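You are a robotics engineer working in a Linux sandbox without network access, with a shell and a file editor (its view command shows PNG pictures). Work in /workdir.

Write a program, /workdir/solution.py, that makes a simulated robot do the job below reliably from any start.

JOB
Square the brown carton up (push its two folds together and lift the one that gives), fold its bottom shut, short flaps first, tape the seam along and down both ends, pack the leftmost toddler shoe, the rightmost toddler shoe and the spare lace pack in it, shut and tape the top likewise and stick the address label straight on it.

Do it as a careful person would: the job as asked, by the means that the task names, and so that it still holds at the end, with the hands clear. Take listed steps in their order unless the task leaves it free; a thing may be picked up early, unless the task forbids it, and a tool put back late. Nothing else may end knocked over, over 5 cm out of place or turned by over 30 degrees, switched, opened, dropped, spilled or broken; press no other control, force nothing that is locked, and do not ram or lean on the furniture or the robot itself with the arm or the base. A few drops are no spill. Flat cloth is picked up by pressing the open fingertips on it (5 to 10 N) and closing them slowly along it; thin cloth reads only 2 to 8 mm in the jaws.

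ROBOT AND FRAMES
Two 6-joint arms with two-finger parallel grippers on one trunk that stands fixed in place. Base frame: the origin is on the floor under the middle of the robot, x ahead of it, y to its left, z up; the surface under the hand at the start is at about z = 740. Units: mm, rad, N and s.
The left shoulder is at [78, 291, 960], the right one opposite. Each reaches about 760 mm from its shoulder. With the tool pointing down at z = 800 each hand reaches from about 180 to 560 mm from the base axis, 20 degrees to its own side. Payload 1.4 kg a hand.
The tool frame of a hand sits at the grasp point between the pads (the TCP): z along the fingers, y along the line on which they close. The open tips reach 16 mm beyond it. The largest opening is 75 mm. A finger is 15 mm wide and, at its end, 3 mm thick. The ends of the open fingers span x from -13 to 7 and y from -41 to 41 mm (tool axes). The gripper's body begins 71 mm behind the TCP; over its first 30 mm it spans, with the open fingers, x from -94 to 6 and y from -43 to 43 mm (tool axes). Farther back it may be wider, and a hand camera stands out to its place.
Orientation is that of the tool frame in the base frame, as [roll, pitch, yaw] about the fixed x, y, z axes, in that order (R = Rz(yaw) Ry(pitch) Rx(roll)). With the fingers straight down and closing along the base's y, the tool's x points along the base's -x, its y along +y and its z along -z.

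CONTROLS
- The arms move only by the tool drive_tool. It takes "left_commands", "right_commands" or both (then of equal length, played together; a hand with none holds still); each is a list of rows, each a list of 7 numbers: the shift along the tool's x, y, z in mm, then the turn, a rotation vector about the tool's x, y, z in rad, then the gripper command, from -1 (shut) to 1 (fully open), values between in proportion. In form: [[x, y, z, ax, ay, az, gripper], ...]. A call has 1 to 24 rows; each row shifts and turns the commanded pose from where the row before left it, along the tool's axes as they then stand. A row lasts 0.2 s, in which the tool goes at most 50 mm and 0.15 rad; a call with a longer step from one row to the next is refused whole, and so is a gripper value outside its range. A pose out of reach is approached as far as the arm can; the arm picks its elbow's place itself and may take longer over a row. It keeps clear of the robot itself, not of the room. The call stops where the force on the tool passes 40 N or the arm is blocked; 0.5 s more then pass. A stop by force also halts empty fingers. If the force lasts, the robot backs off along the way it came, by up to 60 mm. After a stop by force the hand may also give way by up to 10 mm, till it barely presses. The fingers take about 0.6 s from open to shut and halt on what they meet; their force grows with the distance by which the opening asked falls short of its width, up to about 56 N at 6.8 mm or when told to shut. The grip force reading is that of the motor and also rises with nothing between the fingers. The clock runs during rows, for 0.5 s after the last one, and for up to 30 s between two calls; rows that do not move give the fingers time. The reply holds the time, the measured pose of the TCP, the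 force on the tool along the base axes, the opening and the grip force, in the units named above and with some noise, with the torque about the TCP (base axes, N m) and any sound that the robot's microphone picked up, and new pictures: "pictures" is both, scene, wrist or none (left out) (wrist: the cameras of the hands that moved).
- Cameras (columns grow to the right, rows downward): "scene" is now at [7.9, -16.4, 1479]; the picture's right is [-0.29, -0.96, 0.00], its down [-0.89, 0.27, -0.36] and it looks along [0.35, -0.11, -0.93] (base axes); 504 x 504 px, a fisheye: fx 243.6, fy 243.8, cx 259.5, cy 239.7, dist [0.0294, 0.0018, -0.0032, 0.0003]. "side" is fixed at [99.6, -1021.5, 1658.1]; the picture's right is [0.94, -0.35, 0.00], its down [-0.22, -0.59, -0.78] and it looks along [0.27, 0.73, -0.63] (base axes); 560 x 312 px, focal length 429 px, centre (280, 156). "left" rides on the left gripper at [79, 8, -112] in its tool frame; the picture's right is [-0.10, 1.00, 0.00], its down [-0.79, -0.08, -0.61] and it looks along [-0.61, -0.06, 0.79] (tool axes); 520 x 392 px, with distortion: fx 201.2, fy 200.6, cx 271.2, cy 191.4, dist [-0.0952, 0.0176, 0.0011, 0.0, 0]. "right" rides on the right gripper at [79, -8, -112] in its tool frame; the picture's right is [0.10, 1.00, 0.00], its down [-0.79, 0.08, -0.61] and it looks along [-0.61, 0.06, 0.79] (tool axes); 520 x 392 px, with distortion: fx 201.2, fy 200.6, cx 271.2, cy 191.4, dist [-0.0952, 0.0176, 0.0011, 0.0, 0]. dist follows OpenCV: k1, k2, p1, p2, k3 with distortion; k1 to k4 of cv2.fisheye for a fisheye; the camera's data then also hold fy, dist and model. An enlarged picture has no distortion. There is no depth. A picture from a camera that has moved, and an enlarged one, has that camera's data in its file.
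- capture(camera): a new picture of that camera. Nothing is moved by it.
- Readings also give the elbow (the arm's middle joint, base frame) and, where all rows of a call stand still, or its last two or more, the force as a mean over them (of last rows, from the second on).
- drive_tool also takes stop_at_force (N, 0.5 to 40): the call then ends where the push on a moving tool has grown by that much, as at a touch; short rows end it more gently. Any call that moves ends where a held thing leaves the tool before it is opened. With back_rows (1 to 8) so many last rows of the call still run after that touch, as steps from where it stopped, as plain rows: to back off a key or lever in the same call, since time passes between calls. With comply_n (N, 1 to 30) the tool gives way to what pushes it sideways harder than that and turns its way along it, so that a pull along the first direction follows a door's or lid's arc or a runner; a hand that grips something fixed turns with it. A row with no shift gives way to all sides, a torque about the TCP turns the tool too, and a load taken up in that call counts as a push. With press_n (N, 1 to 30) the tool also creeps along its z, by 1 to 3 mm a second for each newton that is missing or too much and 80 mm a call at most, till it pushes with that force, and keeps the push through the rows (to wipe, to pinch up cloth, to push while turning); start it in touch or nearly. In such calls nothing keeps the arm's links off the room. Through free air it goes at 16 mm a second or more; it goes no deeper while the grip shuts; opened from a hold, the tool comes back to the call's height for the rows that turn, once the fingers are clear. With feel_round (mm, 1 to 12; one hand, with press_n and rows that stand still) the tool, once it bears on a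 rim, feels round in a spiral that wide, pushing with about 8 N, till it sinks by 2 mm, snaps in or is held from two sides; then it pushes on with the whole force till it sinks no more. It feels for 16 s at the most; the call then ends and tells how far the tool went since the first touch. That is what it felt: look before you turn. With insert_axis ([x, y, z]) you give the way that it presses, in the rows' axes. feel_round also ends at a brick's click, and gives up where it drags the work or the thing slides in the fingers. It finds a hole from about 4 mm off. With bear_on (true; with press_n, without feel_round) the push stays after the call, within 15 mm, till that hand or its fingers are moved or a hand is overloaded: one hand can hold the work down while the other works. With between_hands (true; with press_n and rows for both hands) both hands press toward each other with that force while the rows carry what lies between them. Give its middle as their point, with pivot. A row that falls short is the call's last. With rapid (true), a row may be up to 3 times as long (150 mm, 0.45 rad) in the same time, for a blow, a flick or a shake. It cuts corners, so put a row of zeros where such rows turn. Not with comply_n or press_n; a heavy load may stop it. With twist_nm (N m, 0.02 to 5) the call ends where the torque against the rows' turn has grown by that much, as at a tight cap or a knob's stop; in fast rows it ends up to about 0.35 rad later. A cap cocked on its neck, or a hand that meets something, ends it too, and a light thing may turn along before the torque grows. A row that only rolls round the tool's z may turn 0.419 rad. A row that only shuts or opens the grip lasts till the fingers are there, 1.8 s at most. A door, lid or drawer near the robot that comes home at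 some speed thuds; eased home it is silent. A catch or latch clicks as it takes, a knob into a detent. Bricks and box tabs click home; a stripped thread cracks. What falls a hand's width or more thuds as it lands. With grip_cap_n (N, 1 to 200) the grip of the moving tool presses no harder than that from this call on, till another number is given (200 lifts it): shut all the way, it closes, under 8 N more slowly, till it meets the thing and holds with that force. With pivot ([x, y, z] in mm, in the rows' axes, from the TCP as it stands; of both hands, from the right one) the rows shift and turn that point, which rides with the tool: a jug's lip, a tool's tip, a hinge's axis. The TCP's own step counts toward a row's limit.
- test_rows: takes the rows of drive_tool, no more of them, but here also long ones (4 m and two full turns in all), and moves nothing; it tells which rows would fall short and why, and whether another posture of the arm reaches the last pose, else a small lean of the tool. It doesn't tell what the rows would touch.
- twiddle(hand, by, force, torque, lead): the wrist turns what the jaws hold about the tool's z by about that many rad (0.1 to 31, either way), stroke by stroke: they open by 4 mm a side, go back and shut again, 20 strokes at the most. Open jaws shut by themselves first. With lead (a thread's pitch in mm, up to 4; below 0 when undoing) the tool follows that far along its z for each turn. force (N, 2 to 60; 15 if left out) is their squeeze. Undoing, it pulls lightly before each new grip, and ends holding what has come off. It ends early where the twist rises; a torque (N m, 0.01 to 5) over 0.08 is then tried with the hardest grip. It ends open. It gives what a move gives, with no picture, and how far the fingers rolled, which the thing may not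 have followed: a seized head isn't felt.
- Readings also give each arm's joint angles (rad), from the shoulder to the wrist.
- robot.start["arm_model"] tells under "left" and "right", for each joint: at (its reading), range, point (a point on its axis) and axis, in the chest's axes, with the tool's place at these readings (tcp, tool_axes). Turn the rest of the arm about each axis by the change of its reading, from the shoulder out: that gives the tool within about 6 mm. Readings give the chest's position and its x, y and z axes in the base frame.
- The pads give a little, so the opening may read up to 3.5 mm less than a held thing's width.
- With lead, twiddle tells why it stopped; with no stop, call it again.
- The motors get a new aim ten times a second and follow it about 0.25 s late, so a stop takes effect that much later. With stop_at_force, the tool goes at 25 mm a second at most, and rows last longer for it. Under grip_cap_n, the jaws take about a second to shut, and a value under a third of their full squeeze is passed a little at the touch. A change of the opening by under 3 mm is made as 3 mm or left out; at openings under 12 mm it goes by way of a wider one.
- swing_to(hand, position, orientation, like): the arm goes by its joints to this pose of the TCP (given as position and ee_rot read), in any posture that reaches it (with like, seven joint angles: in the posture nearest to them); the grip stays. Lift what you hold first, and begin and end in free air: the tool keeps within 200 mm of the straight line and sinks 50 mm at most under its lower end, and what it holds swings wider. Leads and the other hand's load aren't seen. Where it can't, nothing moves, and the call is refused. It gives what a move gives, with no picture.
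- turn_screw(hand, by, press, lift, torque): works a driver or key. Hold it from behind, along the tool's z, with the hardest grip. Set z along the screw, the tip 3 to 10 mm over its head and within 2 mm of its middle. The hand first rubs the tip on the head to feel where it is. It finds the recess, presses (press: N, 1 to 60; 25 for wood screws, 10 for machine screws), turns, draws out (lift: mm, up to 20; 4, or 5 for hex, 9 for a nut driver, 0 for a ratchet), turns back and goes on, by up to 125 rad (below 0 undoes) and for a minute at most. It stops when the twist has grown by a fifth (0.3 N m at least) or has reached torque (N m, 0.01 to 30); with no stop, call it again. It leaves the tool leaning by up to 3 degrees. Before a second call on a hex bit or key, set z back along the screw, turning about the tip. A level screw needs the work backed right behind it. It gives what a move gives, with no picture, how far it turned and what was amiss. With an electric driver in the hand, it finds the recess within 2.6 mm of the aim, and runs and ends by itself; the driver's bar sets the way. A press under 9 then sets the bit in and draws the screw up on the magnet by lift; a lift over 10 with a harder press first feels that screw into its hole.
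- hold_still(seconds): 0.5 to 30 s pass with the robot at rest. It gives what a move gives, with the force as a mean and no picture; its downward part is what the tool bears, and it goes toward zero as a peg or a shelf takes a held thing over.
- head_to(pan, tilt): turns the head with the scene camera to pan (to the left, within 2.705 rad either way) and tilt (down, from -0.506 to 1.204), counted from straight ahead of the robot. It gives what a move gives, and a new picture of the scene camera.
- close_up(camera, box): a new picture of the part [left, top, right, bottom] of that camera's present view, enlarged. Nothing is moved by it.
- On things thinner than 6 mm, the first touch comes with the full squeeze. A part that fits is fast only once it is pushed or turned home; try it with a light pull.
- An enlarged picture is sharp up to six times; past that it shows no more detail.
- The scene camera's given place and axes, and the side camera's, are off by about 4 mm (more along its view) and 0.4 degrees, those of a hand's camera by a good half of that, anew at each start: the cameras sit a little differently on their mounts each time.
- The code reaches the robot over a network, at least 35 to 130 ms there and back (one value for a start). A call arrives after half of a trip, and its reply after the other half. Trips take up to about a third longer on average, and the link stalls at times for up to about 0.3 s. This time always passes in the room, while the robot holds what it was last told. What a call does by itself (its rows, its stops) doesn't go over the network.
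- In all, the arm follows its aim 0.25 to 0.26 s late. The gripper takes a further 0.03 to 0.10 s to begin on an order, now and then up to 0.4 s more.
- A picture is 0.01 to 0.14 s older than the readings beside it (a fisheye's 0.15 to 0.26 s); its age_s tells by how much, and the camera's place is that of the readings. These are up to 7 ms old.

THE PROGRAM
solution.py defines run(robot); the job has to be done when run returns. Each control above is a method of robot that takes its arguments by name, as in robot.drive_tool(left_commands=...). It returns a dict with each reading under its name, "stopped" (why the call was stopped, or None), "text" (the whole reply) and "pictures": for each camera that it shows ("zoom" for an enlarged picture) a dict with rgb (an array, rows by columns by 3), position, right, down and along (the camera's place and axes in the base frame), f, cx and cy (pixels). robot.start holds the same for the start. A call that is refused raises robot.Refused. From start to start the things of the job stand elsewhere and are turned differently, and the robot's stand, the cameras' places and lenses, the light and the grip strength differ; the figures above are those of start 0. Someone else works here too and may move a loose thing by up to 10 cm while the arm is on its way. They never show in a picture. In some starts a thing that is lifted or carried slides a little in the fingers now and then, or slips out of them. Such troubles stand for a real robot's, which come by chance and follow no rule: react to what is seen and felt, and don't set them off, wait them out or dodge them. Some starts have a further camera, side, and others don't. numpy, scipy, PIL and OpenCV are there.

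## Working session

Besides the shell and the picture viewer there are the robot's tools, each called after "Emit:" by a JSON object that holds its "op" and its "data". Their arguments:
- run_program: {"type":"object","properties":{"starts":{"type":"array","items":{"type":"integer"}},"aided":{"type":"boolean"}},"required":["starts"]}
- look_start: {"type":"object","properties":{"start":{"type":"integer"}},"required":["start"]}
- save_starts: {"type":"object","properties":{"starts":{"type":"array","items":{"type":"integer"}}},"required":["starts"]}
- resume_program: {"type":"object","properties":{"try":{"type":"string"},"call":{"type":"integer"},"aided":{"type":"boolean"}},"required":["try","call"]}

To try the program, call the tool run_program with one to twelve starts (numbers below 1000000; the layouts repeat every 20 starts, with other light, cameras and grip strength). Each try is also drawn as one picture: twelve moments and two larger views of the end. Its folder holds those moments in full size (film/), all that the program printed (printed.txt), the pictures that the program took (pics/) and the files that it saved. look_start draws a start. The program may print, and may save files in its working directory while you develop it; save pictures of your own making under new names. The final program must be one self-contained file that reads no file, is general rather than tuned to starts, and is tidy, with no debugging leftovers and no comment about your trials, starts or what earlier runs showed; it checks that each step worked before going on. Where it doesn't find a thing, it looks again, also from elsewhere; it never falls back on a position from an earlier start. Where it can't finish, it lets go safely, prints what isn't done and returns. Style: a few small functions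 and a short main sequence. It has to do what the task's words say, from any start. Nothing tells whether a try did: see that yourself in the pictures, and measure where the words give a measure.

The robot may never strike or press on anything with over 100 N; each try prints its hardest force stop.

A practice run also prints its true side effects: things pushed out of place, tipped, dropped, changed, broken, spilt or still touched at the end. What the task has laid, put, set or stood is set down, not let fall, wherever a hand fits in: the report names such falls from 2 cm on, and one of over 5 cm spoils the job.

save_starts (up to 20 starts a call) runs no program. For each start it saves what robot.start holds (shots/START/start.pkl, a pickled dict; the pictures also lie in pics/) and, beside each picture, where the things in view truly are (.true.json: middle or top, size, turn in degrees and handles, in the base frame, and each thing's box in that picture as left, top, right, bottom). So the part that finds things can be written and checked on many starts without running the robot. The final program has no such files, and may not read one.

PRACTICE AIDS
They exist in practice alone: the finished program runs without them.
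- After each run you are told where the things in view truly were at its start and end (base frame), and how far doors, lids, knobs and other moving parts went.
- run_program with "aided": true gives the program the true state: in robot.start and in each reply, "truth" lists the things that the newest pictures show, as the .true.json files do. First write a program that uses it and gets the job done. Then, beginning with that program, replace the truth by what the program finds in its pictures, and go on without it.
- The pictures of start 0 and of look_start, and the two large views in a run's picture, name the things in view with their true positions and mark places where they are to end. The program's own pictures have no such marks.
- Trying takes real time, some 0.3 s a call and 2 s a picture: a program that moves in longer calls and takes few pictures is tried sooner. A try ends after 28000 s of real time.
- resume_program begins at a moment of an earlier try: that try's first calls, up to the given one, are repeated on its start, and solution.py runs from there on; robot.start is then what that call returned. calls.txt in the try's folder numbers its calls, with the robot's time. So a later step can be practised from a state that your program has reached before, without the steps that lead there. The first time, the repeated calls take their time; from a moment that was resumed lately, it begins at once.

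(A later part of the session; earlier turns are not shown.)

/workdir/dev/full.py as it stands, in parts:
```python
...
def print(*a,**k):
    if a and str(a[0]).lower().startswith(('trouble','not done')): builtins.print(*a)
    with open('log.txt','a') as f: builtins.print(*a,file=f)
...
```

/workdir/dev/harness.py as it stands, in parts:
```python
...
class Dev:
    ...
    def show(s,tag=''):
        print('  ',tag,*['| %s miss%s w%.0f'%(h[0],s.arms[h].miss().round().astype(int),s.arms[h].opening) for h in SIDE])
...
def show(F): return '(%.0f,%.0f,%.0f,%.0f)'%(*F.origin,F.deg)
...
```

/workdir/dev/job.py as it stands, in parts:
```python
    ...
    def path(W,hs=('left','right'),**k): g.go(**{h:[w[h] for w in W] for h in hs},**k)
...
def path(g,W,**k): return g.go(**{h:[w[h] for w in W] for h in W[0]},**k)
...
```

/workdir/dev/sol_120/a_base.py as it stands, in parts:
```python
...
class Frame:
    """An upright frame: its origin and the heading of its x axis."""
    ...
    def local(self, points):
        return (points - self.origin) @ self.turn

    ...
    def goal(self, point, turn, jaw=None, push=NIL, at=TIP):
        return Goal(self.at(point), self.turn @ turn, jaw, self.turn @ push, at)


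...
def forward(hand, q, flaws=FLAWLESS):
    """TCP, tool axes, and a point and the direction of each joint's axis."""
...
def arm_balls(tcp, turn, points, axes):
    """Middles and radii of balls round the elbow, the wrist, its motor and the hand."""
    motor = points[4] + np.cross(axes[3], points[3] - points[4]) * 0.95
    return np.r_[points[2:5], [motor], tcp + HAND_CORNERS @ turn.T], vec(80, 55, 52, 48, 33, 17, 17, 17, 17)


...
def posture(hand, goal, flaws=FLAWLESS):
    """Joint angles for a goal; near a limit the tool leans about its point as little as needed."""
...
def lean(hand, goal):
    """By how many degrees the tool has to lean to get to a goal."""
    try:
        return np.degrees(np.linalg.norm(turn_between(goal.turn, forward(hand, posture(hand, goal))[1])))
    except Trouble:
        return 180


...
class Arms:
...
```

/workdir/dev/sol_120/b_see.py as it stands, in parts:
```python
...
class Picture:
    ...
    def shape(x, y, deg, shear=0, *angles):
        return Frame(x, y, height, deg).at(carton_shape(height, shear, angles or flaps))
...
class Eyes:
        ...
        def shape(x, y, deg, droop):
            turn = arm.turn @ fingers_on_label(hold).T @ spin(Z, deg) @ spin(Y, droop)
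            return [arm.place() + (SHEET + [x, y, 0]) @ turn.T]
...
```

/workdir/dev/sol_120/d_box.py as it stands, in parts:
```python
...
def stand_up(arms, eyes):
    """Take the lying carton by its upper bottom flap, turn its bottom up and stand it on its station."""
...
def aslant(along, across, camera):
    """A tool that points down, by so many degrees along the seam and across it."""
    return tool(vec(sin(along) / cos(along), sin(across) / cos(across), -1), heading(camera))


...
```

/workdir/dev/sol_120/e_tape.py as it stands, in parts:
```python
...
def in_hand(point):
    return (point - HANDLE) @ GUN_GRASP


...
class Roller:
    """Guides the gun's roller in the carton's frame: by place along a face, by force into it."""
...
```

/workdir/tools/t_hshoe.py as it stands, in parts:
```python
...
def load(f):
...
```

```bash
cd /workdir; cat runs/116_start353/printed.txt; grep -l "blocked" runs/1[012]*/printed.txt runs/1[012]*/log.txt; sed -n 1,175p sol/d_box.py; tools/l 120_start302 '8roll' 'Trouble' | head -60 | cut -c1-90 | grep -v "^# 1[0-9][0-9]"
```

```text
The carton is packed, taped and labelled.
runs/101_start149/printed.txt
runs/103_start173/printed.txt
runs/104_start184/printed.txt
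runs/120_start373/printed.txt
runs/101_start149/log.txt
runs/103_start173/log.txt
runs/104_start184/log.txt
runs/105_start204/log.txt
runs/120_start373/log.txt


# ---------------------------------------------------------------- turning the carton
# A carton's frame is at the middle of its walls, with x along the seam toward the right hand.

OPEN, AJAR, SHUT = (0, 0, 0, 0), (90, 90, 45, 45), (90, 90, 90, 90)       # the upper flaps' angles
STATIONS = [(430, -180, -48), (445, -140, -45), (410, -210, -51), (455, -105, -41), (390, -235, -55),
            (375, -255, -58), (415, -150, -48), (425, -85, -44)]      # where both arms reach all round the carton, best first
LOW_STATIONS = [(460, -190, -56), (425, -200, -64), (400, -240, -66), (495, -115, -52), (400, -165, -72),
                (365, -265, -72), (520, -100, -41)]   # where a level hand at the top flaps clears the robot


def station(eyes, z, spots=STATIONS):
    """Where the carton has room to be folded and taped."""
    def room(spot):
        lane = patch(-200, 240 if z == ON_BOTTOM else 215, -40, 40)
        return min(eyes.room(spot.at(patch(-124, 124, -89, 89))) - 25, eyes.room(spot.at(lane)), 25)
    return max((Frame(x, y, z, deg) for x, y, deg in spots), key=room)


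def packing_spot(eyes):
    def room(spot):
        corners = spot.at(patch(-124, 124, -89, 89))
        return min(eyes.room(corners), corners[:, 0].min() - 140, eyes.support(corners) + 65, 65)
    return max((station(eyes, ON_FLAPS).moved(-70, -aside, ON_BOTTOM - ON_FLAPS) for aside in (0, 15, 30, 45, 60)), key=room)


def turn_on_end(arms, eyes):
    """Lift the carton between two finger pads near its upper left edge, so that it swings a quarter turn."""
    box, spot = eyes.carton(SHUT), station(eyes, ON_END).moved(22, -5, 0)
    start, end = box.moved(-98, 0, 20), spot.moved(20, 0, 96)
    turns = {"left": spin(Y, -60) @ tool(slant(-Y, 54), -X), "right": tool(slant(Y, 52), -X)}

    def axle(part, height=None, push=7.5, gap=0):
        frame = start.toward(end, part)
        up = TABLE + height - frame.origin[2] if height else 0
        return {hand: frame.goal(vec(0, k * (88 + gap), up), turns[hand], 75, push * vec(0, -k, 0.08), vec(-3, 37.5 * k, 16))
                for hand, k in SIDE.items()}
    arms.travel(axle(0, 280, 0, 40))
    arms.settle(axle(0, None, 0, 20))
    arms.move(axle(0, None, 0), axle(0), speed=6, wait=2)
    spy("turn")
    arms.move(axle(0.2, 205), axle(0.3, 245), axle(0.5, 284), speed=8, wait=6)
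    spy("turn")
    arms.move(axle(0.6, 258), axle(1), speed=6, wait=2)
    spy("turn")
    arms.move(axle(1, None, 0), axle(1, None, 0, 10), axle(1, 245, 0, 25), speed=8)
    arms.move(axle(1, 290, 0, 40))
    rest_hands(arms)
    eyes.box = spot
    eyes.carton(OPEN)
    if eyes.tape_on(patch(-120, -60, -8, 8, 124)) > 0.7:
        eyes.box = station(eyes, ON_FLAPS)
        raise Trouble("the carton hasn't swung round")


def turn_on_bottom(arms, eyes):
    """Take the carton by its uppermost flap, turn its opening up and set it down where it is to be packed."""
    box, spot = eyes.carton(), packing_spot(eyes)
    if box.origin[2] == ON_BOTTOM:
        return

    def hold(frame, tipped, up, back=0, jaw=0):
        tip, fingers = spin(Y, tipped - 90), slant(Y, 55)
        turn = spin(Y, max(0, 15 - tipped)) @ tool(fingers, -Y)       # a level hand would lock the wrist
        height = TABLE + TOP * sin(tipped) + 124 * cos(tipped) + up
        return {"right": Frame(*frame.origin[:2], height, frame.deg).goal(
            tip @ (on_flap(X, 0, 64, off=1.75)[0] - fingers * back), tip @ turn, jaw, NIL, NIL)}
    arms.travel(hold(box, 0, 90, 85, 66))
    arms.settle(hold(box, 0, 0, 65, 66))
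    arms.move(hold(box, 0, 0, 32, 66), hold(box, 0, 0, 0, 66), speed=8, trim=3)
    if not 1.2 < arms.grip("right", 0) < 9:
        raise Trouble("the right hand missed the flap")
    spy("turn")
    arms.right.load = NIL, 0.7
    arms.move(*[hold(box.toward(spot, tipped / 90), tipped, 14) for tipped in range(0, 91, 15)], speed=14)
    arms.right.load = NIL, 0
    arms.move(hold(spot, 90, -4), speed=6, wait=1)
    spy("turn")
    arms.grip("right", 50)
    arms.move(hold(spot, 90, 70, jaw=50), speed=15)
    eyes.box = spot
    rest_hands(arms)
    eyes.carton()


def stand_up(arms, eyes):
    """Take the lying carton by its upper bottom flap, turn its bottom up and stand it on its station."""
    tube, spot = eyes.carton(), station(eyes, ON_FLAPS)
    if tube.origin[2] == ON_FLAPS:
        return

    def hold(frame, tipped, flare, up, back=0, jaw=0):
        tip, inward = spin(X, -tipped), vec(0, cos(flare), -sin(flare))
        fingers = inward * cos(54) + X * sin(54)
        height = TABLE + 136 * sin(tipped) + 88 * cos(tipped) + up
        return {"left": Frame(*frame.origin[:2], height, frame.deg).goal(
            tip @ (vec(-48, -113, 86) - fingers * back), tip @ tool(fingers, inward), jaw, NIL, NIL)}
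    arms.travel(hold(tube, 0, 35, 55, 70, 62))
    arms.settle(hold(tube, 0, 35, -18, 70, 62))
    arms.move(hold(tube, 0, 35, 2, -3, 62), speed=8, trim=3)
    arms.move(hold(tube, 0, 35, 14), speed=8, wait=3)
    if not 1.2 < arms.left.opening < 9:
        raise Trouble("the left hand missed the flap")
    arms.left.load = NIL, 1.1
    clear = tube.moved(0, 25, 0)
    arms.move(*[hold(clear, tipped, 8, 22) for tipped in (18, 30)], speed=15)
    arms.move(*[hold(clear.toward(spot, part), tipped, 8, 22)
                for tipped, part in ((45, 0), (60, 0.1), (75, 0.3), (90, 0.6), (90, 1))], speed=15)
    arms.left.load = NIL, 0
    arms.move(hold(spot, 90, 6, -6), speed=6, wait=1)
    arms.grip("left", 62)
    arms.move(hold(spot, 90, 6, 100, jaw=62), speed=15)
    eyes.box = spot
    rest_hands(arms)
    eyes.carton()


# ---------------------------------------------------------------- flaps

TO_SQUARE, PAST_SQUARE = [-24, 0, 16, 35, 55, 75, 90], [108, 126, 144, 158]


def aslant(along, across, camera):
    """A tool that points down, by so many degrees along the seam and across it."""
    return tool(vec(sin(along) / cos(along), sin(across) / cos(across), -1), heading(camera))


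def creasing(deg):
    return np.interp(deg, [0, 14, 160], [0, 4.6, 6])


# A folder tells for each angle of a short flap: the hand, the flap's side, the tool's axes, the place along
# the flap and the force.

def left_folder(deg):
    return "left", -X, aslant(np.interp(deg, [0, 90, 130, 158], [42, 40, 28, 15]), 0, 180), 0, creasing(deg)


def right_folder(deg):
    knots = [5, -12, -20, -8], [28, 24, 22, 12], [-75, -62, -52, -55]
    return "right", X, aslant(*[np.interp(deg, [0, 90, 130, 158], k) for k in knots]), 0, creasing(deg)


def keeper(deg):
    return "right", X, aslant(4, 0, -147), -42, max(0, deg - 45) / 10


def folding(arms, box, folders, deg, push=1, up=0):
    """A hand that folds nothing holds the carton where it is, against the other's push."""
    step = {}
    for hand, side, turn, along, force in (folder(deg) for folder in folders):
        point, normal = on_flap(side, deg, 66, along, 6.5)
        step[hand] = box.goal(point + up * Z, turn, 0, -normal * push * force)
        against = -(step[hand].push + push * arms[hand].trim) * [1, 1, 0]
    return {hand: step.get(hand) or arms[hand].goal._replace(push=against) for hand in SIDE}


def fold(arms, box, folders, stops):
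    """Push short flaps in through these angles. Tell whether they went all the way."""
    arms.travel(folding(arms, box, folders, stops[0] - 4, 0, 60))
    arms.settle(folding(arms, box, folders, stops[0], 0), within=4)
    for last, deg in zip(stops, stops[1:]):
        arms.move(*[folding(arms, box, folders, d) for d in ((last + deg) / 2, deg)], speed=10, trim=6, wait=8 * (deg > 155))
        for _ in range(3):
            if deg < 60 and max(np.linalg.norm(arms[hand].miss()) for hand in SIDE) > 7:
                arms.move(folding(arms, box, folders, deg), speed=10, trim=6)
        log("fold", deg, *[(h[0], (arms[h].miss() @ box.turn).round(), ((arms[h].goal.push + arms[h].trim) @ box.turn).round(1)) for h in SIDE])
    spy("box")
    return max(np.linalg.norm(arms[hand].miss()) for hand in SIDE) < 32


def let_spring(arms, box, folders, deg):
    steps = [folding(arms, box, folders, d, 0) for d in range(deg - 20, 20, -20)]
    arms.move(*steps, folding(arms, box, folders, 30, 0, 55), speed=15)
== 8roll_flap: call 197 t367
 box 386 -256 876 -59 th88 bb45 fb46 lb96 rb91
 r tape gun err -5 3 -0 
 table at -27
 box? 386 -257 876 -58 90 85 47 52 
 near 3 -1 5 0.87
 box 385 -256 876 -58 th88 lb96 rb91
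 roller off -2 err 1 m0.70
# 92 65 92 > 100 0 65 F -0.6 0.2 -7.1 
# 80 65 90 > 77 -1 64 F -0.4 0.8 -8.3 rip 
# 60 64 88 > 58 0 65 F -0.3 0.9 -8.2 rip 
# 45 65 82 > 46 0 65 F -0.3 1.1 -8.1 
# 30 65 77 > 29 0 66 F -0.3 0.8 -7.9 rip 
# 15 66 72 > 15 0 66 F -0.4 0.9 -8.1 rip 
# 0 66 67 > 0 0 66 F -0.2 1.3 -8.4 
# -15 66 61 > -15 0 67 F 0.1 2.0 -8.5 rip 
# -30 67 55 > -30 0 66 F 0.1 1.8 -7.9 rip 
# -45 66 49 > -44 0 66 F -0.2 1.2 -7.6 rip 
# -60 66 43 > -60 1 66 F -0.8 0.1 -7.4 
# -75 66 36 > -74 -1 66 F -0.5 0.8 -8.2 rip 
# -90 66 30 > -89 0 66 F -0.4 1.1 -8.2 rip 
 ! 271 the left forearm leant on something up to 7 N
# -104 66 24 > -104 -2 67 F 1.2 3.2 -6.5 
 ! 272 the left forearm leant on something up to 9 N heard: rip
# -111 67 22 > -111 -2 68 F 2.5 4.8 -6.3 rip 
 ! 273 the left forearm leant on something up to 9 N
# -118 68 22 > -115 0 68 F 1.5 4.1 -5.1 
 ! 274 right hand row 1: the arm would meet the other arm; short by 6.0 mm and 0.017 rad t
 ! 275 the left forearm leant on something up to 7 N
# -125 68 22 > -120 4 68 F -2.4 -0.2 -3.6 
# -132 68 22 > -158 10 40 F -3.5 -5.0 2.9 
# -156 38 18 > -151 0 41 F -0.6 -0.7 -0.1 
# -156 30 18 > -154 0 29 F -1.5 -2.6 1.1 
# -154 30 18 > -137 -8 36 F -0.6 -0.5 -0.1 
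# -137 30 18 > -133 -1 33 F 3.4 0.0 -0.7 
# -133 20 20 > -133 5 25 F 2.1 -2.8 -1.0 
# -133 11 23 > -134 2 13 F 3.2 -3.6 -1.4 
# -134 4 27 > -134 0 8 F 4.1 -2.9 -2.8 
# -134 4 35 > -134 -1 0 F 2.9 -2.9 -1.4 
# -134 4 41 > -134 -1 1 F 2.5 -3.8 0.1 
# -134 4 47 > -132 -2 3 F 3.4 -2.7 -0.1 
```

```bash
cd /workdir; cat tools/t_far3.py; sed -n 175,317p sol/d_box.py; grep -n "WHOLE_GUN\|^GUN" sol/b_see.py
```

```text
from t_far import *
for x,y,d in STATIONS[:1]+STATIONS[4:]:
    box=Frame(x,y,ON_FLAPS,d); R=Roller(None,box); print(show(box))
    for p in((-120,65,22),(-140,41,22),(-146,33,18),(-154,30,18),(-136,30,18),(-133,10,23)):
        o=[]
        for yaw in(0,5):
            g=R.goal(*p,yaw=yaw)['right']; q0=inverse('right',g.point-g.turn@g.at,g.turn); q=posture('right',g); G=box.turn.T@forward('right',q)[1]@GUN_GRASP.T
            o.append('%s ov%s -> %s y%d p%d r%d'%((q0*100).round().astype(int)[[0,3,4,5]],overlaps('right',q0,FLAWLESS).round().astype(int)[:2],(q*100).round().astype(int)[3:],np.degrees(np.arcsin(G[1,0])),-np.degrees(np.arcsin(G[2,0])),np.degrees(np.arcsin(G[2,2]))))
        print('  ',p,' || '.join(o))
    arms.move(*steps, folding(arms, box, folders, 30, 0, 55), speed=15)


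def wall_stop(box, gap=0, up=0):
    """The left hand's open fingertips against the left wall."""
    return {"left": box.goal(vec(-127 - gap, 0, 25 + up), aslant(42, 0, 180), 66)}


def pinch(box, up=-6, jaw=None, push=NIL):
    """The right hand at the right flap."""
    turn = tool(slant(Y, 35), -Y)
    return {"right": box.goal(on_flap(X, 0, 72, off=1.75)[0] - turn[:, 2] * up, turn, jaw, push, NIL)}


def lead(arms, box, spot):
    """Take the open carton by its right flap and slide it to a spot."""
    arms.travel(pinch(box, 80, 60))
    arms.settle(pinch(box, 50))
    arms.move(pinch(box), speed=12, wait=1, trim=3)
    if not 1.2 < arms.grip("right", 0) < 9:
        raise Trouble("the right hand missed the flap")
    arms.move(*[pinch(box.toward(spot, part)) for part in np.linspace(0.2, 1, 5)], speed=10, wait=1)


def let_go_of_flap(arms, box):
    arms.grip("right", 50)
    arms.move(pinch(box, 70), speed=15)


def wedge_square(arms, box, spot):
    """With the right flap held, draw the walls square and fold the left flap in, where it keeps them so."""
    def wedge(frame, deg, force, up=0):
        point, normal = on_flap(-X, deg, 70, -25, 3.5)
        return {"left": frame.goal(point + up * Z, tool(slant(X, 24), Y), 40, -normal * force, vec(-3, -20, 16)),
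                **pinch(spot, push=normal * force * [1, 1, 0])}
    arms.travel(wedge(box, -15, 0, 70))
    arms.settle({"left": wedge(box, -15, 0, 35)["left"]})
    arms.move(wedge(box, -15, 0), wedge(box, 0, 0), wedge(box, 10, 2), wedge(spot, 14, 2), wedge(spot, 30, 3),
              wedge(spot, 52, 4), speed=8)
    arms.move(wedge(spot, 30, 0), wedge(spot, 10, 0), wedge(spot, 10, 0, 50), speed=15)


def fold_left_flap(arms, eyes):
    spot = station(eyes, eyes.box.origin[2])
    lead(arms, eyes.carton(), spot)
    eyes.box = spot
    if spot.origin[2] == ON_FLAPS:
        wedge_square(arms, eyes.carton(), spot)
    box = eyes.carton()
    folded = fold(arms, box, [left_folder], TO_SQUARE + PAST_SQUARE)
    let_spring(arms, box, [left_folder], 158)
    let_go_of_flap(arms, box)
    if not folded and box.origin[2] == ON_BOTTOM:       # a bottom flap is bent once more, with the right one
        raise Trouble("the left flap doesn't go down")


def fold_right_flap(arms, eyes):
    box = eyes.carton((90, 0, 0, 0))
    arms.travel(wall_stop(box, 35, 135))
    arms.settle(wall_stop(box, 25))
    arms.move(wall_stop(box), speed=8)
    folded = fold(arms, box, [right_folder], TO_SQUARE + [96])
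    let_spring(arms, box, [right_folder], 96)
    arms.move(wall_stop(box, 30), wall_stop(box, 35, 135))
    if box.origin[2] == ON_FLAPS:
        box = eyes.carton((90, 45, 0, 0))
        folded = fold(arms, box, [left_folder, right_folder], [25, 65, 90] + PAST_SQUARE)
        let_spring(arms, box, [left_folder, right_folder], 158)
    rest_hands(arms)
    if eyes.carton((90, 70, 0, 0)).origin[2] == ON_FLAPS and eyes.gaping() or not folded:
        raise Trouble("the short flaps aren't down")


def flap_end(box, side, deg, back=0, jaw=None, press=0):
    """The level left hand at the left end of a long flap."""
    point, hinge = (on_flap(side, deg, out, 0, 1.75)[0] for out in (67, 0))
    turn = tool(X + 0.18 * unit(hinge - point) - 0.1 * Z * (box.origin[2] < 850), hinge - point)
    return {"left": box.goal(point - 104 * X - back * turn[:, 2], turn, jaw, -press * Z, NIL)}


def steer(arms, eyes, side, deg, spots):
    """Take a long flap by its end and slide the carton to its station. Tell where that is by the hand's readings."""
    held, spot = eyes.carton(), station(eyes, eyes.box.origin[2], spots)
    arms.travel(flap_end(held.moved(0, 0, 45), side, deg, 70, 56))
    arms.settle(flap_end(held, side, deg, 55))
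    arms.move(flap_end(held, side, deg), speed=10, wait=1, trim=3)
    if not 1.2 < arms.grip("left", 0) < 9:
        raise Trouble("the left hand missed the flap")
    for _ in range(3):
        box, last = eyes.carton(), held
        if box.apart(spot) < 12:
            break
        held = Frame(*spot.at(box.local(held.origin)), held.deg + spot.deg - box.deg)
        arms.move(*[flap_end(last.toward(held, part), side, deg) for part in (0.3, 0.7, 1)], speed=10, wait=1)
    return held


def let_go_of_end(arms, held, side, deg):
    arms.grip("left", 36)
    arms.move(flap_end(held, side, deg, 55), flap_end(held.moved(0, 0, 45), side, deg, 70), speed=15)


def roll_flap(arms, eyes, side, keep=False):
    """The light carton would tip under a push, so the hand turns the flap while it bears down.
    With keep, the right flap is held down meanwhile: over the goods it can't be bent far enough to stay so."""
    start = max(0, eyes.carton().flaps[2 if side[1] > 0 else 3]) if eyes.failures else 0
    held = steer(arms, eyes, side, start, LOW_STATIONS if eyes.box.origin[2] == ON_BOTTOM else STATIONS)
    if keep:
        fold(arms, eyes.box, [keeper], TO_SQUARE[3:] + [97])
    arms.move(*[flap_end(held, side, deg, press=6) for deg in np.linspace(start, 89, 7)], speed=8, wait=12)
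    spy("box")
    log("roll", arms.left.miss() @ held.turn, arms.left.opening)
    if keep:
        arms.shift(right=130 * Z)
    arms.move(flap_end(held, side, 65, press=4), flap_end(held, side, 46), speed=10)
    let_go_of_end(arms, held, side, 46)
    rest_hands(arms)
    eyes.flaps = AJAR if side[1] < 0 else (90, 90, 45, 0)


def straddle(box, up, press=0):
    """The left hand's open fingertips on both long flaps."""
    return {"left": box.goal(vec(-65, 0, TOP + up), tool(slant(X, 28 + up / 8), -X), 72, -press * Z, vec(4, 0, 16))}


def hold_shut(arms, eyes):
    box = eyes.carton()
    arms.move(straddle(box, 95), speed=40)
    arms.settle(straddle(box, 76))
    box = eyes.carton_from("left")
    arms.settle(straddle(box, 68))
    for up, press in ((45, 2), (30, 8), (12, 14), (0, 18), (0, 20)):
        arms.move(straddle(box, up, press), speed=6, trim=5)
    if eyes.carton(SHUT).flaps[2:].min() < 58 or abs(arms.left.miss()[2]) > 15:
        raise Trouble("the long flaps aren't held shut")


def spy(tag):
    pass


def log(*words):
    print(*words, file=open("log.txt", "a"))
171:GUN = Kind("tape gun", like_red, [drum(35, 10, 37, 56), block(-153, -25, -28.5, -6.5, 14, 44)], 360)
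173:WHOLE_GUN = [drum(35, 10, 53, -25, 25), GUN.shape[1] - 29 * Z, block(80, 153, -60, -42, -25, 25)]
420:        for kind, shape in ((SHOE, SHOE.shape), (PACK, PACK.shape), (LABEL, [FEEDER]), (GUN, WHOLE_GUN)):
458:        slip, match = picture.fit(lambda p: np.maximum(like_red(p), like_tape(p)), lambda *e: [place(p, *e) for p in WHOLE_GUN],
```

```bash
cd /workdir; cat tools/t_far.py | head -40; cat > tools/t_far4.py <<'E'
import sys; sys.path.insert(0,'/workdir/dev')
from mock import *
def seg(P,a,b):
    t=np.clip((P-a)@(b-a)/((b-a)@(b-a)),0,1); return np.linalg.norm(P-a-t[:,None]*(b-a),axis=1)
for z in (ON_FLAPS,ON_BOTTOM):
  for x,y,d in STATIONS[:1]+STATIONS[2:3]+STATIONS[4:6]+[(385,-256,-58)]:
    box=Frame(x,y,z,d); R=Roller(None,box); print(show(box))
    for al,ac,cam in((36,-46,-170),(28,-48,-170),(20,-50,-170),(36,-54,-170),(28,-54,-170)):
        g=box.goal(vec(-75,64,TOP+3),aslant(al,ac,cam),0); ql=posture('left',g); L=forward('left',ql); J=L[2]; o=[]
        for p in((-104,65,24,0),(-125,65,22,0),(-125,65,22,-5),(-150,30,18,6),(-133,10,23,0)):
            q=posture('right',R.goal(*p[:3],yaw=p[3])['right']); tcp,T=forward('right',q)[:2]
            H=tcp+in_hand(GUN.shape[1]-29*Z)@T.T; B=tcp+HAND_CORNERS@T.T
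            o.append('%d/%d'%(min(seg(H,J[2],J[3]).min(),999),seg(B,J[2],J[3]).min()))
        print('   ',al,ac,'lean %d'%lean('left',g),box.local(J[2:5]).round().astype(int).tolist(),*o, (ql*100).round()[3:])
E
python3 tools/t_far4.py
```

```text
import sys; sys.path.insert(0,'/workdir/dev')
from mock import *
def gaps(box,hold,poses=((-137,44,22),(-150,31,18),(-132,20,20),(-131,3,27),(-131,3,56),(-156,3,38),(-166,90,38,NIL,-35))):
    R=Roller(None,box); g=hold['left']; q=posture('left',g); tcp,turn,J,_=forward('left',q); L=balls('left',tcp,turn,0); o=[]
    for p in poses:
        gr=R.goal(*p)['right']; t,r=forward('right',posture('right',gr))[:2]
        o.append('%4d/%3d%s'%(col.apart(L,gunballs(t,r)),col.apart(L,balls('right',t,r,22)),'*%d'%lean('right',gr) if lean('right',gr)>1 else ''))
    return ' '.join(o)+' lean %d'%lean('left',g)+' elbow %s'%J[2].round()
if __name__=='__main__':
  for z in(ON_FLAPS,ON_BOTTOM):
    for x,y,d in STATIONS+[(380,-256,-59)]:
        box=Frame(x,y,z,d); print(show(box),gaps(box,side_hold(box,0)))
(430,-180,876,-48)
    36 -46 lean 0 [[-386, 114, 246], [-145, 188, 247], [-119, 196, 178]] 105/193 103/188 82/167 153/222 127/196 [96. 73. 20.]
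    28 -48 lean 2 [[-356, 123, 194], [-121, 197, 247], [-104, 202, 176]] 109/198 113/202 90/181 152/227 116/197 [130.  69.  10.]
    20 -50 lean 8 [[-356, 125, 192], [-120, 200, 243], [-104, 205, 171]] 111/200 115/204 92/182 154/229 117/199 [130.  66.  10.]
    36 -54 lean 0 [[-363, 127, 205], [-125, 207, 232], [-108, 213, 160]] 112/203 114/204 92/183 156/231 121/201 [119.  59.  12.]
    28 -54 lean 4 [[-355, 129, 187], [-120, 208, 233], [-105, 213, 161]] 116/204 119/208 97/186 157/234 120/203 [130.  59.  10.]
(410,-210,876,-51)
    36 -46 lean 0 [[-387, 117, 232], [-146, 188, 246], [-119, 196, 178]] 107/197 103/191 81/170 154/228 121/196 [101.  73.  21.]
    28 -48 lean 4 [[-367, 124, 193], [-131, 195, 245], [-110, 201, 175]] 109/198 111/201 88/178 155/233 114/197 [124.  70.  16.]
    20 -50 lean 10 [[-367, 126, 191], [-131, 199, 241], [-110, 205, 170]] 111/200 113/203 90/180 156/235 115/199 [123.  66.  16.]
    36 -54 lean 0 [[-366, 130, 186], [-130, 206, 231], [-110, 213, 160]] 116/204 117/206 94/184 160/239 118/203 [123.  59.  16.]
    28 -54 lean 6 [[-366, 130, 186], [-130, 206, 231], [-110, 212, 160]] 116/203 117/206 94/184 160/239 118/203 [123.  60.  16.]
(390,-235,876,-55)
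    36 -46 lean 0 [[-381, 114, 197], [-145, 188, 247], [-119, 196, 178]] 100/189 99/190 76/167 148/230 104/188 [116.  73.  19.]
    28 -48 lean 7 [[-379, 116, 192], [-144, 192, 243], [-119, 200, 173]] 103/190 101/192 78/169 150/232 105/190 [117.  69.  19.]
    20 -50 lean 13 [[-379, 118, 190], [-144, 196, 238], [-119, 204, 169]] 105/192 103/194 80/171 152/234 106/192 [117.  66.  19.]
    36 -54 lean 3 [[-378, 122, 185], [-143, 203, 228], [-119, 211, 159]] 109/196 108/197 85/174 156/238 109/196 [116.  59.  20.]
    28 -54 lean 9 [[-378, 122, 185], [-143, 203, 228], [-119, 211, 159]] 109/196 108/197 85/174 156/238 109/196 [116.  59.  20.]
(375,-255,876,-58)
    36 -46 lean 2 [[-390, 108, 193], [-155, 185, 244], [-127, 194, 176]] 97/183 93/183 70/160 144/227 96/182 [112.  73.  22.]
    28 -48 lean 9 [[-390, 110, 191], [-155, 189, 240], [-127, 198, 172]] 99/185 95/185 72/162 146/230 97/184 [111.  69.  22.]
    20 -50 lean 15 [[-389, 112, 188], [-155, 193, 235], [-127, 202, 167]] 101/187 97/187 74/163 148/232 99/186 [111.  66.  23.]
    36 -54 lean 6 [[-388, 116, 184], [-154, 200, 225], [-127, 210, 157]] 105/190 101/190 78/167 151/236 102/190 [109.  59.  24.]
    28 -54 lean 11 [[-388, 116, 183], [-154, 200, 225], [-127, 210, 157]] 106/190 101/190 78/167 151/236 102/190 [109.  59.  24.]
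(385,-256,876,-58)
    36 -46 lean 4 [[-397, 103, 192], [-163, 183, 242], [-132, 193, 175]] 94/179 88/178 65/155 128/212 92/178 [108.  72.  24.]
    28 -48 lean 11 [[-396, 105, 190], [-162, 187, 237], [-132, 197, 171]] 96/181 90/180 67/156 130/214 93/180 [108.  69.  24.]
    20 -50 lean 17 [[-396, 107, 187], [-162, 190, 233], [-132, 201, 166]] 99/183 92/182 70/158 131/216 95/182 [107.  66.  25.]
    36 -54 lean 7 [[-395, 111, 182], [-162, 197, 223], [-132, 208, 156]] 103/186 96/185 74/161 135/220 97/186 [105.  59.  27.]
    28 -54 lean 13 [[-395, 111, 182], [-162, 198, 223], [-132, 209, 156]] 103/186 97/185 74/161 135/221 97/186 [105.  59.  27.]
(430,-180,794,-48)
    36 -46 lean 0 [[-377, 116, 315], [-145, 188, 247], [-119, 196, 178]] 136/205 141/204 126/185 191/238 168/216 [69. 73. 20.]
    28 -48 lean 0 [[-350, 125, 261], [-109, 199, 249], [-97, 203, 176]] 115/199 122/200 102/179 170/228 137/201 [110.  70.   6.]
    20 -50 lean 5 [[-342, 128, 235], [-101, 203, 247], [-92, 206, 173]] 114/202 121/203 99/182 163/227 127/199 [124.  68.   2.]
    36 -54 lean 0 [[-360, 128, 280], [-125, 207, 232], [-108, 213, 160]] 126/205 132/206 113/185 180/236 150/211 [89. 59. 12.]
    28 -54 lean 1 [[-342, 133, 229], [-102, 211, 236], [-94, 214, 162]] 118/207 124/207 103/187 165/230 129/202 [124.  60.   2.]
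(410,-210,794,-51)
    36 -46 lean 0 [[-382, 118, 303], [-146, 188, 246], [-119, 196, 178]] 132/204 135/203 119/183 185/238 153/203 [72. 73. 21.]
    28 -48 lean 0 [[-353, 127, 236], [-112, 199, 249], [-98, 203, 176]] 112/201 117/201 95/180 162/229 114/187 [118.  70.   8.]
    20 -50 lean 6 [[-353, 128, 234], [-112, 201, 246], [-98, 205, 173]] 113/203 118/202 96/181 163/230 114/188 [118.  68.   8.]
    36 -54 lean 0 [[-364, 130, 264], [-126, 207, 232], [-108, 213, 160]] 122/206 126/205 105/184 174/237 131/197 [94. 59. 14.]
    28 -54 lean 3 [[-353, 133, 229], [-113, 209, 235], [-100, 213, 162]] 117/207 121/207 99/186 165/234 115/191 [116.  60.   8.]
(390,-235,794,-55)
    36 -46 lean 0 [[-383, 113, 283], [-145, 188, 247], [-119, 196, 178]] 117/195 119/192 101/172 171/232 140/197 [82. 73. 19.]
    28 -48 lean 3 [[-366, 119, 235], [-125, 195, 247], [-107, 201, 176]] 105/195 107/193 85/172 156/227 114/187 [112.  70.  12.]
    20 -50 lean 9 [[-366, 121, 234], [-126, 198, 244], [-108, 203, 173]] 106/196 108/194 86/173 157/228 115/188 [111.  68.  12.]
    36 -54 lean 0 [[-366, 126, 228], [-127, 207, 232], [-109, 213, 160]] 111/202 112/199 90/178 160/233 116/192 [109.  59.  13.]
    28 -54 lean 6 [[-366, 125, 228], [-127, 206, 234], [-109, 212, 162]] 110/201 111/199 89/177 159/232 116/192 [110.  60.  12.]
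(375,-255,794,-58)
    36 -46 lean 0 [[-383, 110, 258], [-144, 188, 247], [-119, 196, 178]] 104/189 103/185 84/164 157/225 119/184 [93. 72. 18.]
    28 -48 lean 5 [[-377, 113, 234], [-137, 192, 246], [-115, 199, 175]] 100/191 100/187 78/165 151/224 107/181 [106.  70.  15.]
    20 -50 lean 12 [[-377, 114, 233], [-138, 194, 243], [-116, 202, 172]] 102/192 101/188 79/167 152/225 108/182 [105.  68.  15.]
    36 -54 lean 2 [[-377, 119, 227], [-139, 203, 230], [-117, 211, 160]] 106/197 104/193 82/172 154/230 109/186 [103.  59.  17.]
    28 -54 lean 8 [[-377, 119, 227], [-139, 202, 232], [-117, 210, 161]] 105/197 104/193 82/171 154/229 109/185 [103.  60.  17.]
(385,-256,794,-58)
    36 -46 lean 0 [[-384, 107, 235], [-145, 188, 247], [-121, 196, 178]] 96/186 93/181 72/160 138/210 101/173 [103.  72.  17.]
    28 -48 lean 7 [[-384, 108, 234], [-145, 190, 244], [-121, 198, 175]] 97/187 94/182 73/161 138/211 101/174 [102.  70.  17.]
    20 -50 lean 14 [[-384, 109, 232], [-145, 192, 241], [-121, 200, 172]] 98/189 95/184 74/162 139/212 101/175 [101.  68.  17.]
    36 -54 lean 4 [[-384, 114, 226], [-147, 201, 229], [-123, 210, 159]] 103/194 99/189 77/167 141/216 102/179 [99. 59. 20.]
    28 -54 lean 10 [[-384, 114, 227], [-147, 200, 230], [-123, 209, 161]] 102/194 99/188 77/167 141/215 102/178 [99. 60. 19.]
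```

```bash
cd /workdir; grep -h -B2 "blocked" runs/101_start149/log.txt runs/103_start173/log.txt runs/104_start184/log.txt runs/105_start204/log.txt | cut -c1-150 | grep -v "^Trouble"; grep "leant" runs/11[0-9]*/log.txt | cut -c1-140 | awk -F: '{print $1}' | uniq -c; cat tools/t_369.py | head -40; sed -n 86,92p runs/120_start373/calls.txt
```

```text
   z shoe err [  4. -14. -18.] 
   z shoe err [ -1.  -4. -10.]  q1.05/0.65
   ! 330 the left forearm leant on something, up to 28 N stopped in row 8 (left hand): the arm was blocked; the commanded pose is now the measured one
    > (354,-168,792,-53) th88 bb90
   ! 334 the left forearm leant on something, up to 11 N stopped in row 5 (left hand): the arm was blocked; the commanded pose is now the measured one
--
   box (331,-74,829,-95) th86 
== 3square_up: call 119 t232
   ! 121 the left forearm leant on something, up to 20 N stopped in row 11 (left hand): the arm was blocked (forearm on something outside); the comman
--
   ! 130 hardest press of base, trunk or arm so far: 36 N
   ! 131 hardest press of base, trunk or arm so far: 36 N
   ! 133 the left forearm leant on something, up to 51 N hardest press of base, trunk or arm so far: 50 N stopped in row 11 (left hand): the arm was b
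--
   ! 135 the left forearm leant on something, up to 11 N hardest press of base, trunk or arm so far: 50 N
   ! 136 the left forearm leant on something, up to 11 N hardest press of base, trunk or arm so far: 50 N
   ! 137 the left forearm leant on something, up to 43 N hardest press of base, trunk or arm so far: 50 N stopped in row 5 (left hand): the arm was bl
   ! 138 the left forearm leant on something, up to 11 N hardest press of base, trunk or arm so far: 50 N
   ! 139 the left forearm leant on something, up to 7 N hardest press of base, trunk or arm so far: 50 N
   ! 140 the left forearm leant on something, up to 46 N hardest press of base, trunk or arm so far: 50 N stopped in row 5 (left hand): the arm was bl
   ! 141 the left forearm leant on something, up to 6 N hardest press of base, trunk or arm so far: 50 N
   ! 142 the left forearm leant on something, up to 5 N hardest press of base, trunk or arm so far: 50 N
   ! 143 the left forearm leant on something, up to 31 N hardest press of base, trunk or arm so far: 50 N stopped in row 4 (left hand): the arm was bl
   ! 145 the left forearm leant on something, up to 47 N hardest press of base, trunk or arm so far: 50 N stopped in row 3 (left hand): the arm was bl
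--
   ! 147 the left forearm leant on something, up to 24 N hardest press of base, trunk or arm so far: 50 N
   ! 148 the left forearm leant on something, up to 7 N hardest press of base, trunk or arm so far: 50 N
   ! 149 the left forearm leant on something, up to 25 N hardest press of base, trunk or arm so far: 50 N stopped in row 4 (left hand): the arm was bl
   ! 150 hardest press of base, trunk or arm so far: 50 N
   ! 151 hardest press of base, trunk or arm so far: 50 N
   ! 152 the left forearm leant on something, up to 30 N hardest press of base, trunk or arm so far: 50 N stopped in row 5 (left hand): the arm was bl
   ! 153 the left forearm leant on something, up to 13 N hardest press of base, trunk or arm so far: 50 N
   ! 154 the left forearm leant on something, up to 14 N hardest press of base, trunk or arm so far: 50 N
   ! 155 the left forearm leant on something, up to 31 N hardest press of base, trunk or arm so far: 50 N stopped in row 5 (left hand): the arm was bl
   ! 157 left hand out of reach, approached as far as the arm can: row 3 (row 3: joint 4 at its end (1 is at the shoulder); short by 8.0 mm and 0.105 
   ! 158 the left forearm leant on something, up to 46 N hardest press of base, trunk or arm so far: 50 N stopped in row 2 (left hand): the arm was bl
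--
   ! 160 left hand out of reach, approached as far as the arm can: row 4 (row 4: joint 4 at its end (1 is at the shoulder); short by 5.0 mm and 0.07 r
   ! 161 left hand out of reach, approached as far as the arm can: row 3 (row 3: joint 4 at its end (1 is at the shoulder); short by 2.0 mm and 0.07 r
   ! 162 the left forearm leant on something, up to 45 N hardest press of base, trunk or arm so far: 50 N stopped in row 2 (left hand): the arm was bl
--
   ! 166 left hand out of reach, approached as far as the arm can: row 2 (row 2: joint 4 at its end (1 is at the shoulder); short by 5.0 mm and 0.07 r
   ! 167 left hand out of reach, approached as far as the arm can: row 4 (row 4: joint 4 at its end (1 is at the shoulder); short by 3.0 mm and 0.07 r
TROUBLE stopped in row 2 (left hand): the arm was blocked (forearm on something outside); the commanded pose is now the measured one
--
    > c [ 513. -261.  864.] phi 90 b 0
    > c [ 369. -147.  794.] phi -180 b -1
   ! 345 stopped in row 15 (left hand): the arm was blocked (hand on something outside); the commanded pose is now the measured one
--
   ! 517 left hand out of reach, approached as far as the arm can: row 2 (row 2: joint 3 at its end (1 is at the shoulder); short by 23.0 mm and 0.07 
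   ! 518 left hand out of reach, approached as far as the arm can: row 2 (row 2: joint 3 at its end (1 is at the shoulder); short by 4.0 mm and 0.017 
   ! 520 stopped in row 2 (left hand): the arm was blocked; the commanded pose is now the measured one
   ! 522 stopped in row 3 (left hand): the arm was blocked; the commanded pose is now the measured one
      4 runs/110_start222/log.txt
      2 runs/114_start262/log.txt
      2 runs/114_start264/log.txt
      2 runs/114_start265/log.txt
      3 runs/115_start302/log.txt
      4 runs/118_start302/log.txt
import sys; sys.path.insert(0,'/workdir/dev')
from harness import *
box=Frame(406,-214,ON_BOTTOM,-52); label=Frame(711,-232,815,-90)
hold=label_hold(box,label); print(hold)
hold=hold._replace(dip=0,pitch=12)
for deg in(-8,0,8):
    top=box.moved(0,-41-hold.skew/6+(hold.skew-deg)/6,TOP); h=hold._replace(skew=hold.skew-deg,pitch=38+abs(hold.skew)/6)
    G=[at_label(top,h,-36,15),at_label(top,h,-52,28,back=42),at_label(top.moved(0,-30,0),h,-52,60,back=50)]
    G=[g['right'] for g in G]; G.append(G[-1]._replace(point=G[-1].point+21*Z))
    A=Arm.__new__(Arm); A.hand='right'; A.flaws=FLAWLESS; A.goal=G[-1]
    for g in G+A.line_to(REST['right'],7):
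        q=posture('right',g); tcp,turn,J,ax=forward('right',q); B,r=arm_balls(tcp,turn,J,ax)
        up=np.linspace(J[1],J[2],12); base=np.linspace(J[0]-90*Z,J[0],5)
        print(deg,g.point.round(),(q*100).round(),'to upper',(np.linalg.norm(B[1:,None]-up,axis=2).min(1)).round(),'to base',(np.linalg.norm(B[1:,None]-base,axis=2).min(1)).round())
86 175.3 s close_up
87 175.8 s close_up
88 178.9 s drive_tool
89 179.1 s close_up
90 181.2 s drive_tool
91 182.6 s drive_tool
92 184.3 s drive_tool
```

```bash
cd /workdir; grep "corner" runs/1[012]*start{173,193,213,233,253,273,293,313,333,353,373}/log.txt 2>/dev/null; sed -n 258,276p sol/b_see.py; cat > tools/t_373.py <<'E'
import sys; sys.path.insert(0,'/workdir/dev')
from full import *
for run in sys.argv[1:]:
    with open('/workdir/runs/%s/ck_3square_up.pkl'%run,'rb') as h:
        pickle.load(h); n,l,r,e,v=pickle.load(h)
    eyes=Eyes.__new__(Eyes); eyes.__dict__.update(e); WALLS[:]=[e['corner']]; eyes.carton=lambda *a:eyes.box
    arms=Arms.__new__(Arms); arms.left,arms.right=l,r; print(run,show(e['corner']),show(eyes.box),l.flaws.round(1))
    class Stop(Exception): pass
    def move(*steps,**k):
        for s in steps:
            q=l.aim(s['left']); A=forward('left',q,l.flaws); B,R=arm_balls(*A); J=forward('left',q)[2]
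            links=np.r_[np.linspace(*A[2][2:4],5),A[2][4:5]]
            print(s['left'].point.round(),(q*100).round(),'wall',(-WALLS[0].local(B)[:,1]-R).round()[:5],'mast',np.hypot(links[:,0]+35,links[:,1]).min().round(),'elbow',B[0].round())
        raise Stop
    arms.move=move
    try: stand_up(arms,eyes)
    except Stop: pass
E
python3 tools/t_373.py 120_start373 115_start313 114_start293; cat tools/t_wall.py | head -30
```

```text
runs/103_start173/log.txt:   corner 521.0 468.0 740.0 -74
runs/104_start193/log.txt:   corner 105.0 403.0 740.0 12
runs/105_start213/log.txt:   corner 209.0 458.0 740.0 -7
runs/110_start233/log.txt:   corner 206.0 431.0 740.0 -5
runs/111_start253/log.txt:   corner 206.0 431.0 740.0 -5
runs/114_start273/log.txt:   corner 207.0 436.0 740.0 -6
runs/114_start293/log.txt:   corner 203.0 428.0 740.0 -4
runs/115_start313/log.txt:   corner 207.0 444.0 740.0 -6
runs/120_start373/log.txt:   corner 211.0 456.0 740.0 -8
def table_corner(picture, things, about):
    """The frame of the table's near left corner, with x along the wall. Wall and floor are a little redder than it."""
    plain = cv2.erode(np.uint8((abs(picture.red - 4) < 9) & (picture.light > -100)), np.ones((7, 7)))
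    redness, step = np.where(plain, picture.red + 20, np.nan), np.repeat([[-1.0, 0, 1]], [5, 3, 5], axis=1)
    level = np.nanmedian(picture.sample(redness, MAP)[np.any([around(thing, 110) for thing in things], axis=0)])
    offsets, found = grid(range(-400, 400, 4), range(-400, 400, 4), [0]).reshape(200, 200, 3), []
    for deg in about + np.arange(-36, 37):
        middle = Frame(500, 150, TABLE, deg)
        plan = middle.at(offsets)
        red = picture.sample(redness, plan)
        red = np.where((red > 14) & (plan[..., 0] > 200), (red - level).clip(-1, 3), np.nan)
        wall, front = (np.nan_to_num(correlate(red, kernel)) for kernel in (step, -step.T))
        top = np.nan_to_num(1 - red) * (np.linalg.norm(offsets, axis=2) < 400)
        score = (wall - 3 + 0.4 * top.cumsum(1))[::-1].cumsum(0)[::-1] + front.cumsum(1)
        for thing in middle.local(things):
            score[(offsets[..., 0] > thing[0] - 25) | (offsets[..., 1] < thing[1] + 25)] = -np.inf
        found.append((score.max(), *plan.reshape(-1, 3)[score.argmax()], deg))
    return Frame(*max(found)[1:])

120_start373 (211,456,740,-8) (323,-125,828,-90) [-0.6  1.7  0.   1.1  0.5 -2.6  3.4 -9.  13.5  1.6 -0.8]
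[ 222.  254. 1035.] [ 32. -54. 204. 129. 165.   1.] wall [ 91. 160. 165. 181. 155.] mast 299.0 elbow [ -45.  318. 1203.]
[ 215.  209. 1028.] [ 74. -63. 213. 118. 181.   7.] wall [ 38. 200. 218. 258. 174.] mast 274.0 elbow [ -36.  370. 1193.]
[ 207.  163. 1021.] [109. -65. 222. 104. 199.   5.] wall [  1. 227. 257. 312. 190.] mast 226.0 elbow [  -3.  404. 1190.]
[ 200.  118. 1014.] [134. -58. 227.  88. 213.  -4.] wall [  1. 261. 296. 358. 216.] mast 182.0 elbow [  33.  398. 1202.]
[ 192.   72. 1007.] [150. -55. 238.  61. 222. -23.] wall [  1. 272. 317. 377. 242.] mast 150.0 elbow [  51.  396. 1205.]
[ 184.   26. 1000.] [158. -54. 254.  19. 221. -52.] wall [  2. 269. 328. 377. 271.] mast 135.0 elbow [  60.  394. 1206.]
[177. -19. 993.] [154. -49. 273. -34. 202. -82.] wall [ 16. 260. 329. 361. 304.] mast 138.0 elbow [  56.  381. 1213.]
115_start313 (207,444,740,-6) (335,-123,828,-91) [ -0.4   1.9   0.1   1.1   0.5  -2.    9.2 -10.6  13.    1.3  -0.8]
[ 224.  255. 1035.] [ 33. -56. 204. 130. 166.   1.] wall [ 71. 148. 153. 172. 141.] mast 301.0 elbow [ -41.  320. 1200.]
[ 219.  210. 1028.] [ 75. -64. 213. 119. 184.   7.] wall [ 18. 187. 206. 248. 159.] mast 276.0 elbow [ -30.  372. 1191.]
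[ 213.  165. 1021.] [108. -56. 217. 110. 200.   7.] wall [  1. 231. 255. 313. 183.] mast 228.0 elbow [  12.  384. 1202.]
[ 208.  120. 1014.] [135. -50. 223.  95. 218.  -0.] wall [  1. 264. 293. 358. 208.] mast 179.0 elbow [  43.  381. 1210.]
[ 202.   75. 1007.] [151. -48. 234.  67. 229. -19.] wall [  1. 273. 313. 377. 231.] mast 147.0 elbow [  59.  379. 1213.]
[ 197.   30. 1000.] [158. -48. 250.  25. 231. -49.] wall [  1. 268. 324. 377. 258.] mast 130.0 elbow [  66.  378. 1213.]
[191. -15. 993.] [153. -48. 274. -36. 206. -85.] wall [  1. 244. 314. 345. 287.] mast 144.0 elbow [  61.  379. 1213.]
114_start293 (203,428,740,-4) (338,-123,828,-92) [ -0.3   1.8   0.1   1.    0.5  -2.2  10.7 -10.8  15.    1.6  -0.8]
[ 225.  255. 1035.] [ 34. -58. 206. 129. 168.   1.] wall [ 43. 134. 141. 163. 122.] mast 300.0 elbow [ -43.  322. 1200.]
[ 220.  211. 1028.] [ 75. -61. 212. 121. 184.   6.] wall [ -3. 176. 193. 239. 140.] mast 276.0 elbow [ -23.  367. 1198.]
[ 215.  166. 1021.] [116. -44. 212. 119. 212.  18.] wall [  0. 247. 262. 327. 178.] mast 213.0 elbow [  33.  360. 1219.]
[ 210.  121. 1014.] [144. -40. 222. 101. 236.  13.] wall [  1. 272. 292. 363. 198.] mast 159.0 elbow [  57.  358. 1223.]
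[ 205.   77. 1007.] [159. -40. 235.  68. 249. -10.] wall [  1. 272. 306. 374. 219.] mast 128.0 elbow [  68.  356. 1224.]
[ 200.   32. 1000.] [167. -40. 256.   9. 256. -50.] wall [  1. 257. 313. 366. 244.] mast 112.0 elbow [  74.  356. 1224.]
[195. -13. 993.] [158. -40. 284. -67. 218. -93.] wall [  1. 219. 293. 317. 269.] mast 139.0 elbow [  67.  356. 1224.]
"survey views of the runs"
import sys; sys.path.insert(0,'/workdir/tools')
from t_hshoe import *
ROOMS=pickle.load(open('/workdir/looks/rooms.pkl','rb'))
def views():
    done=set()
    for run in sorted(glob.glob('/workdir/runs/09[7-9]*')+glob.glob('/workdir/runs/1*'))[::-1]:
        k=int(run.split('start')[1]); ck=run+'/ck_0look_round.pkl'
        if k in done or not os.path.exists(ck): continue
        with open(ck,'rb') as h: pickle.load(h); n,l,r,e,_=pickle.load(h)
        f=run+'/pics/%03d_zoom.png'%(n-1)
        if not os.path.exists(f) or not e.get('corner'): continue
        p=Picture(loadpic(f)); p.remount(e['errors']['scene']); best=(0,p,f)
        p=best[1]; p.balance(e['table']); E=Eyes.__new__(Eyes); E.arms=types.SimpleNamespace(left=l,right=r); p.hidden=p.cover(E.robot_shape())>0; p.rgb=loadpic(best[2])['rgb']; p.e=e; done.add(k)
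        yield k,p
if __name__=='__main__':
    O=[]
    for k,p in views():
        if k in map(int,sys.argv[1:]):
            M=grid(range(900,100,-2),range(600,-200,-2),[TABLE]).reshape(400,400,3); g=lambda a,s:np.dstack([(np.clip(p.sample(a,M)/s,-1,1)*127+128).astype('uint8')]*3)
            O.append(np.vstack([p.sample(p.rgb,M).astype('uint8'),g(p.red,7),g(p.warm,20)]))
    Image.fromarray(np.hstack(O)).save('/workdir/v/a.png')
```

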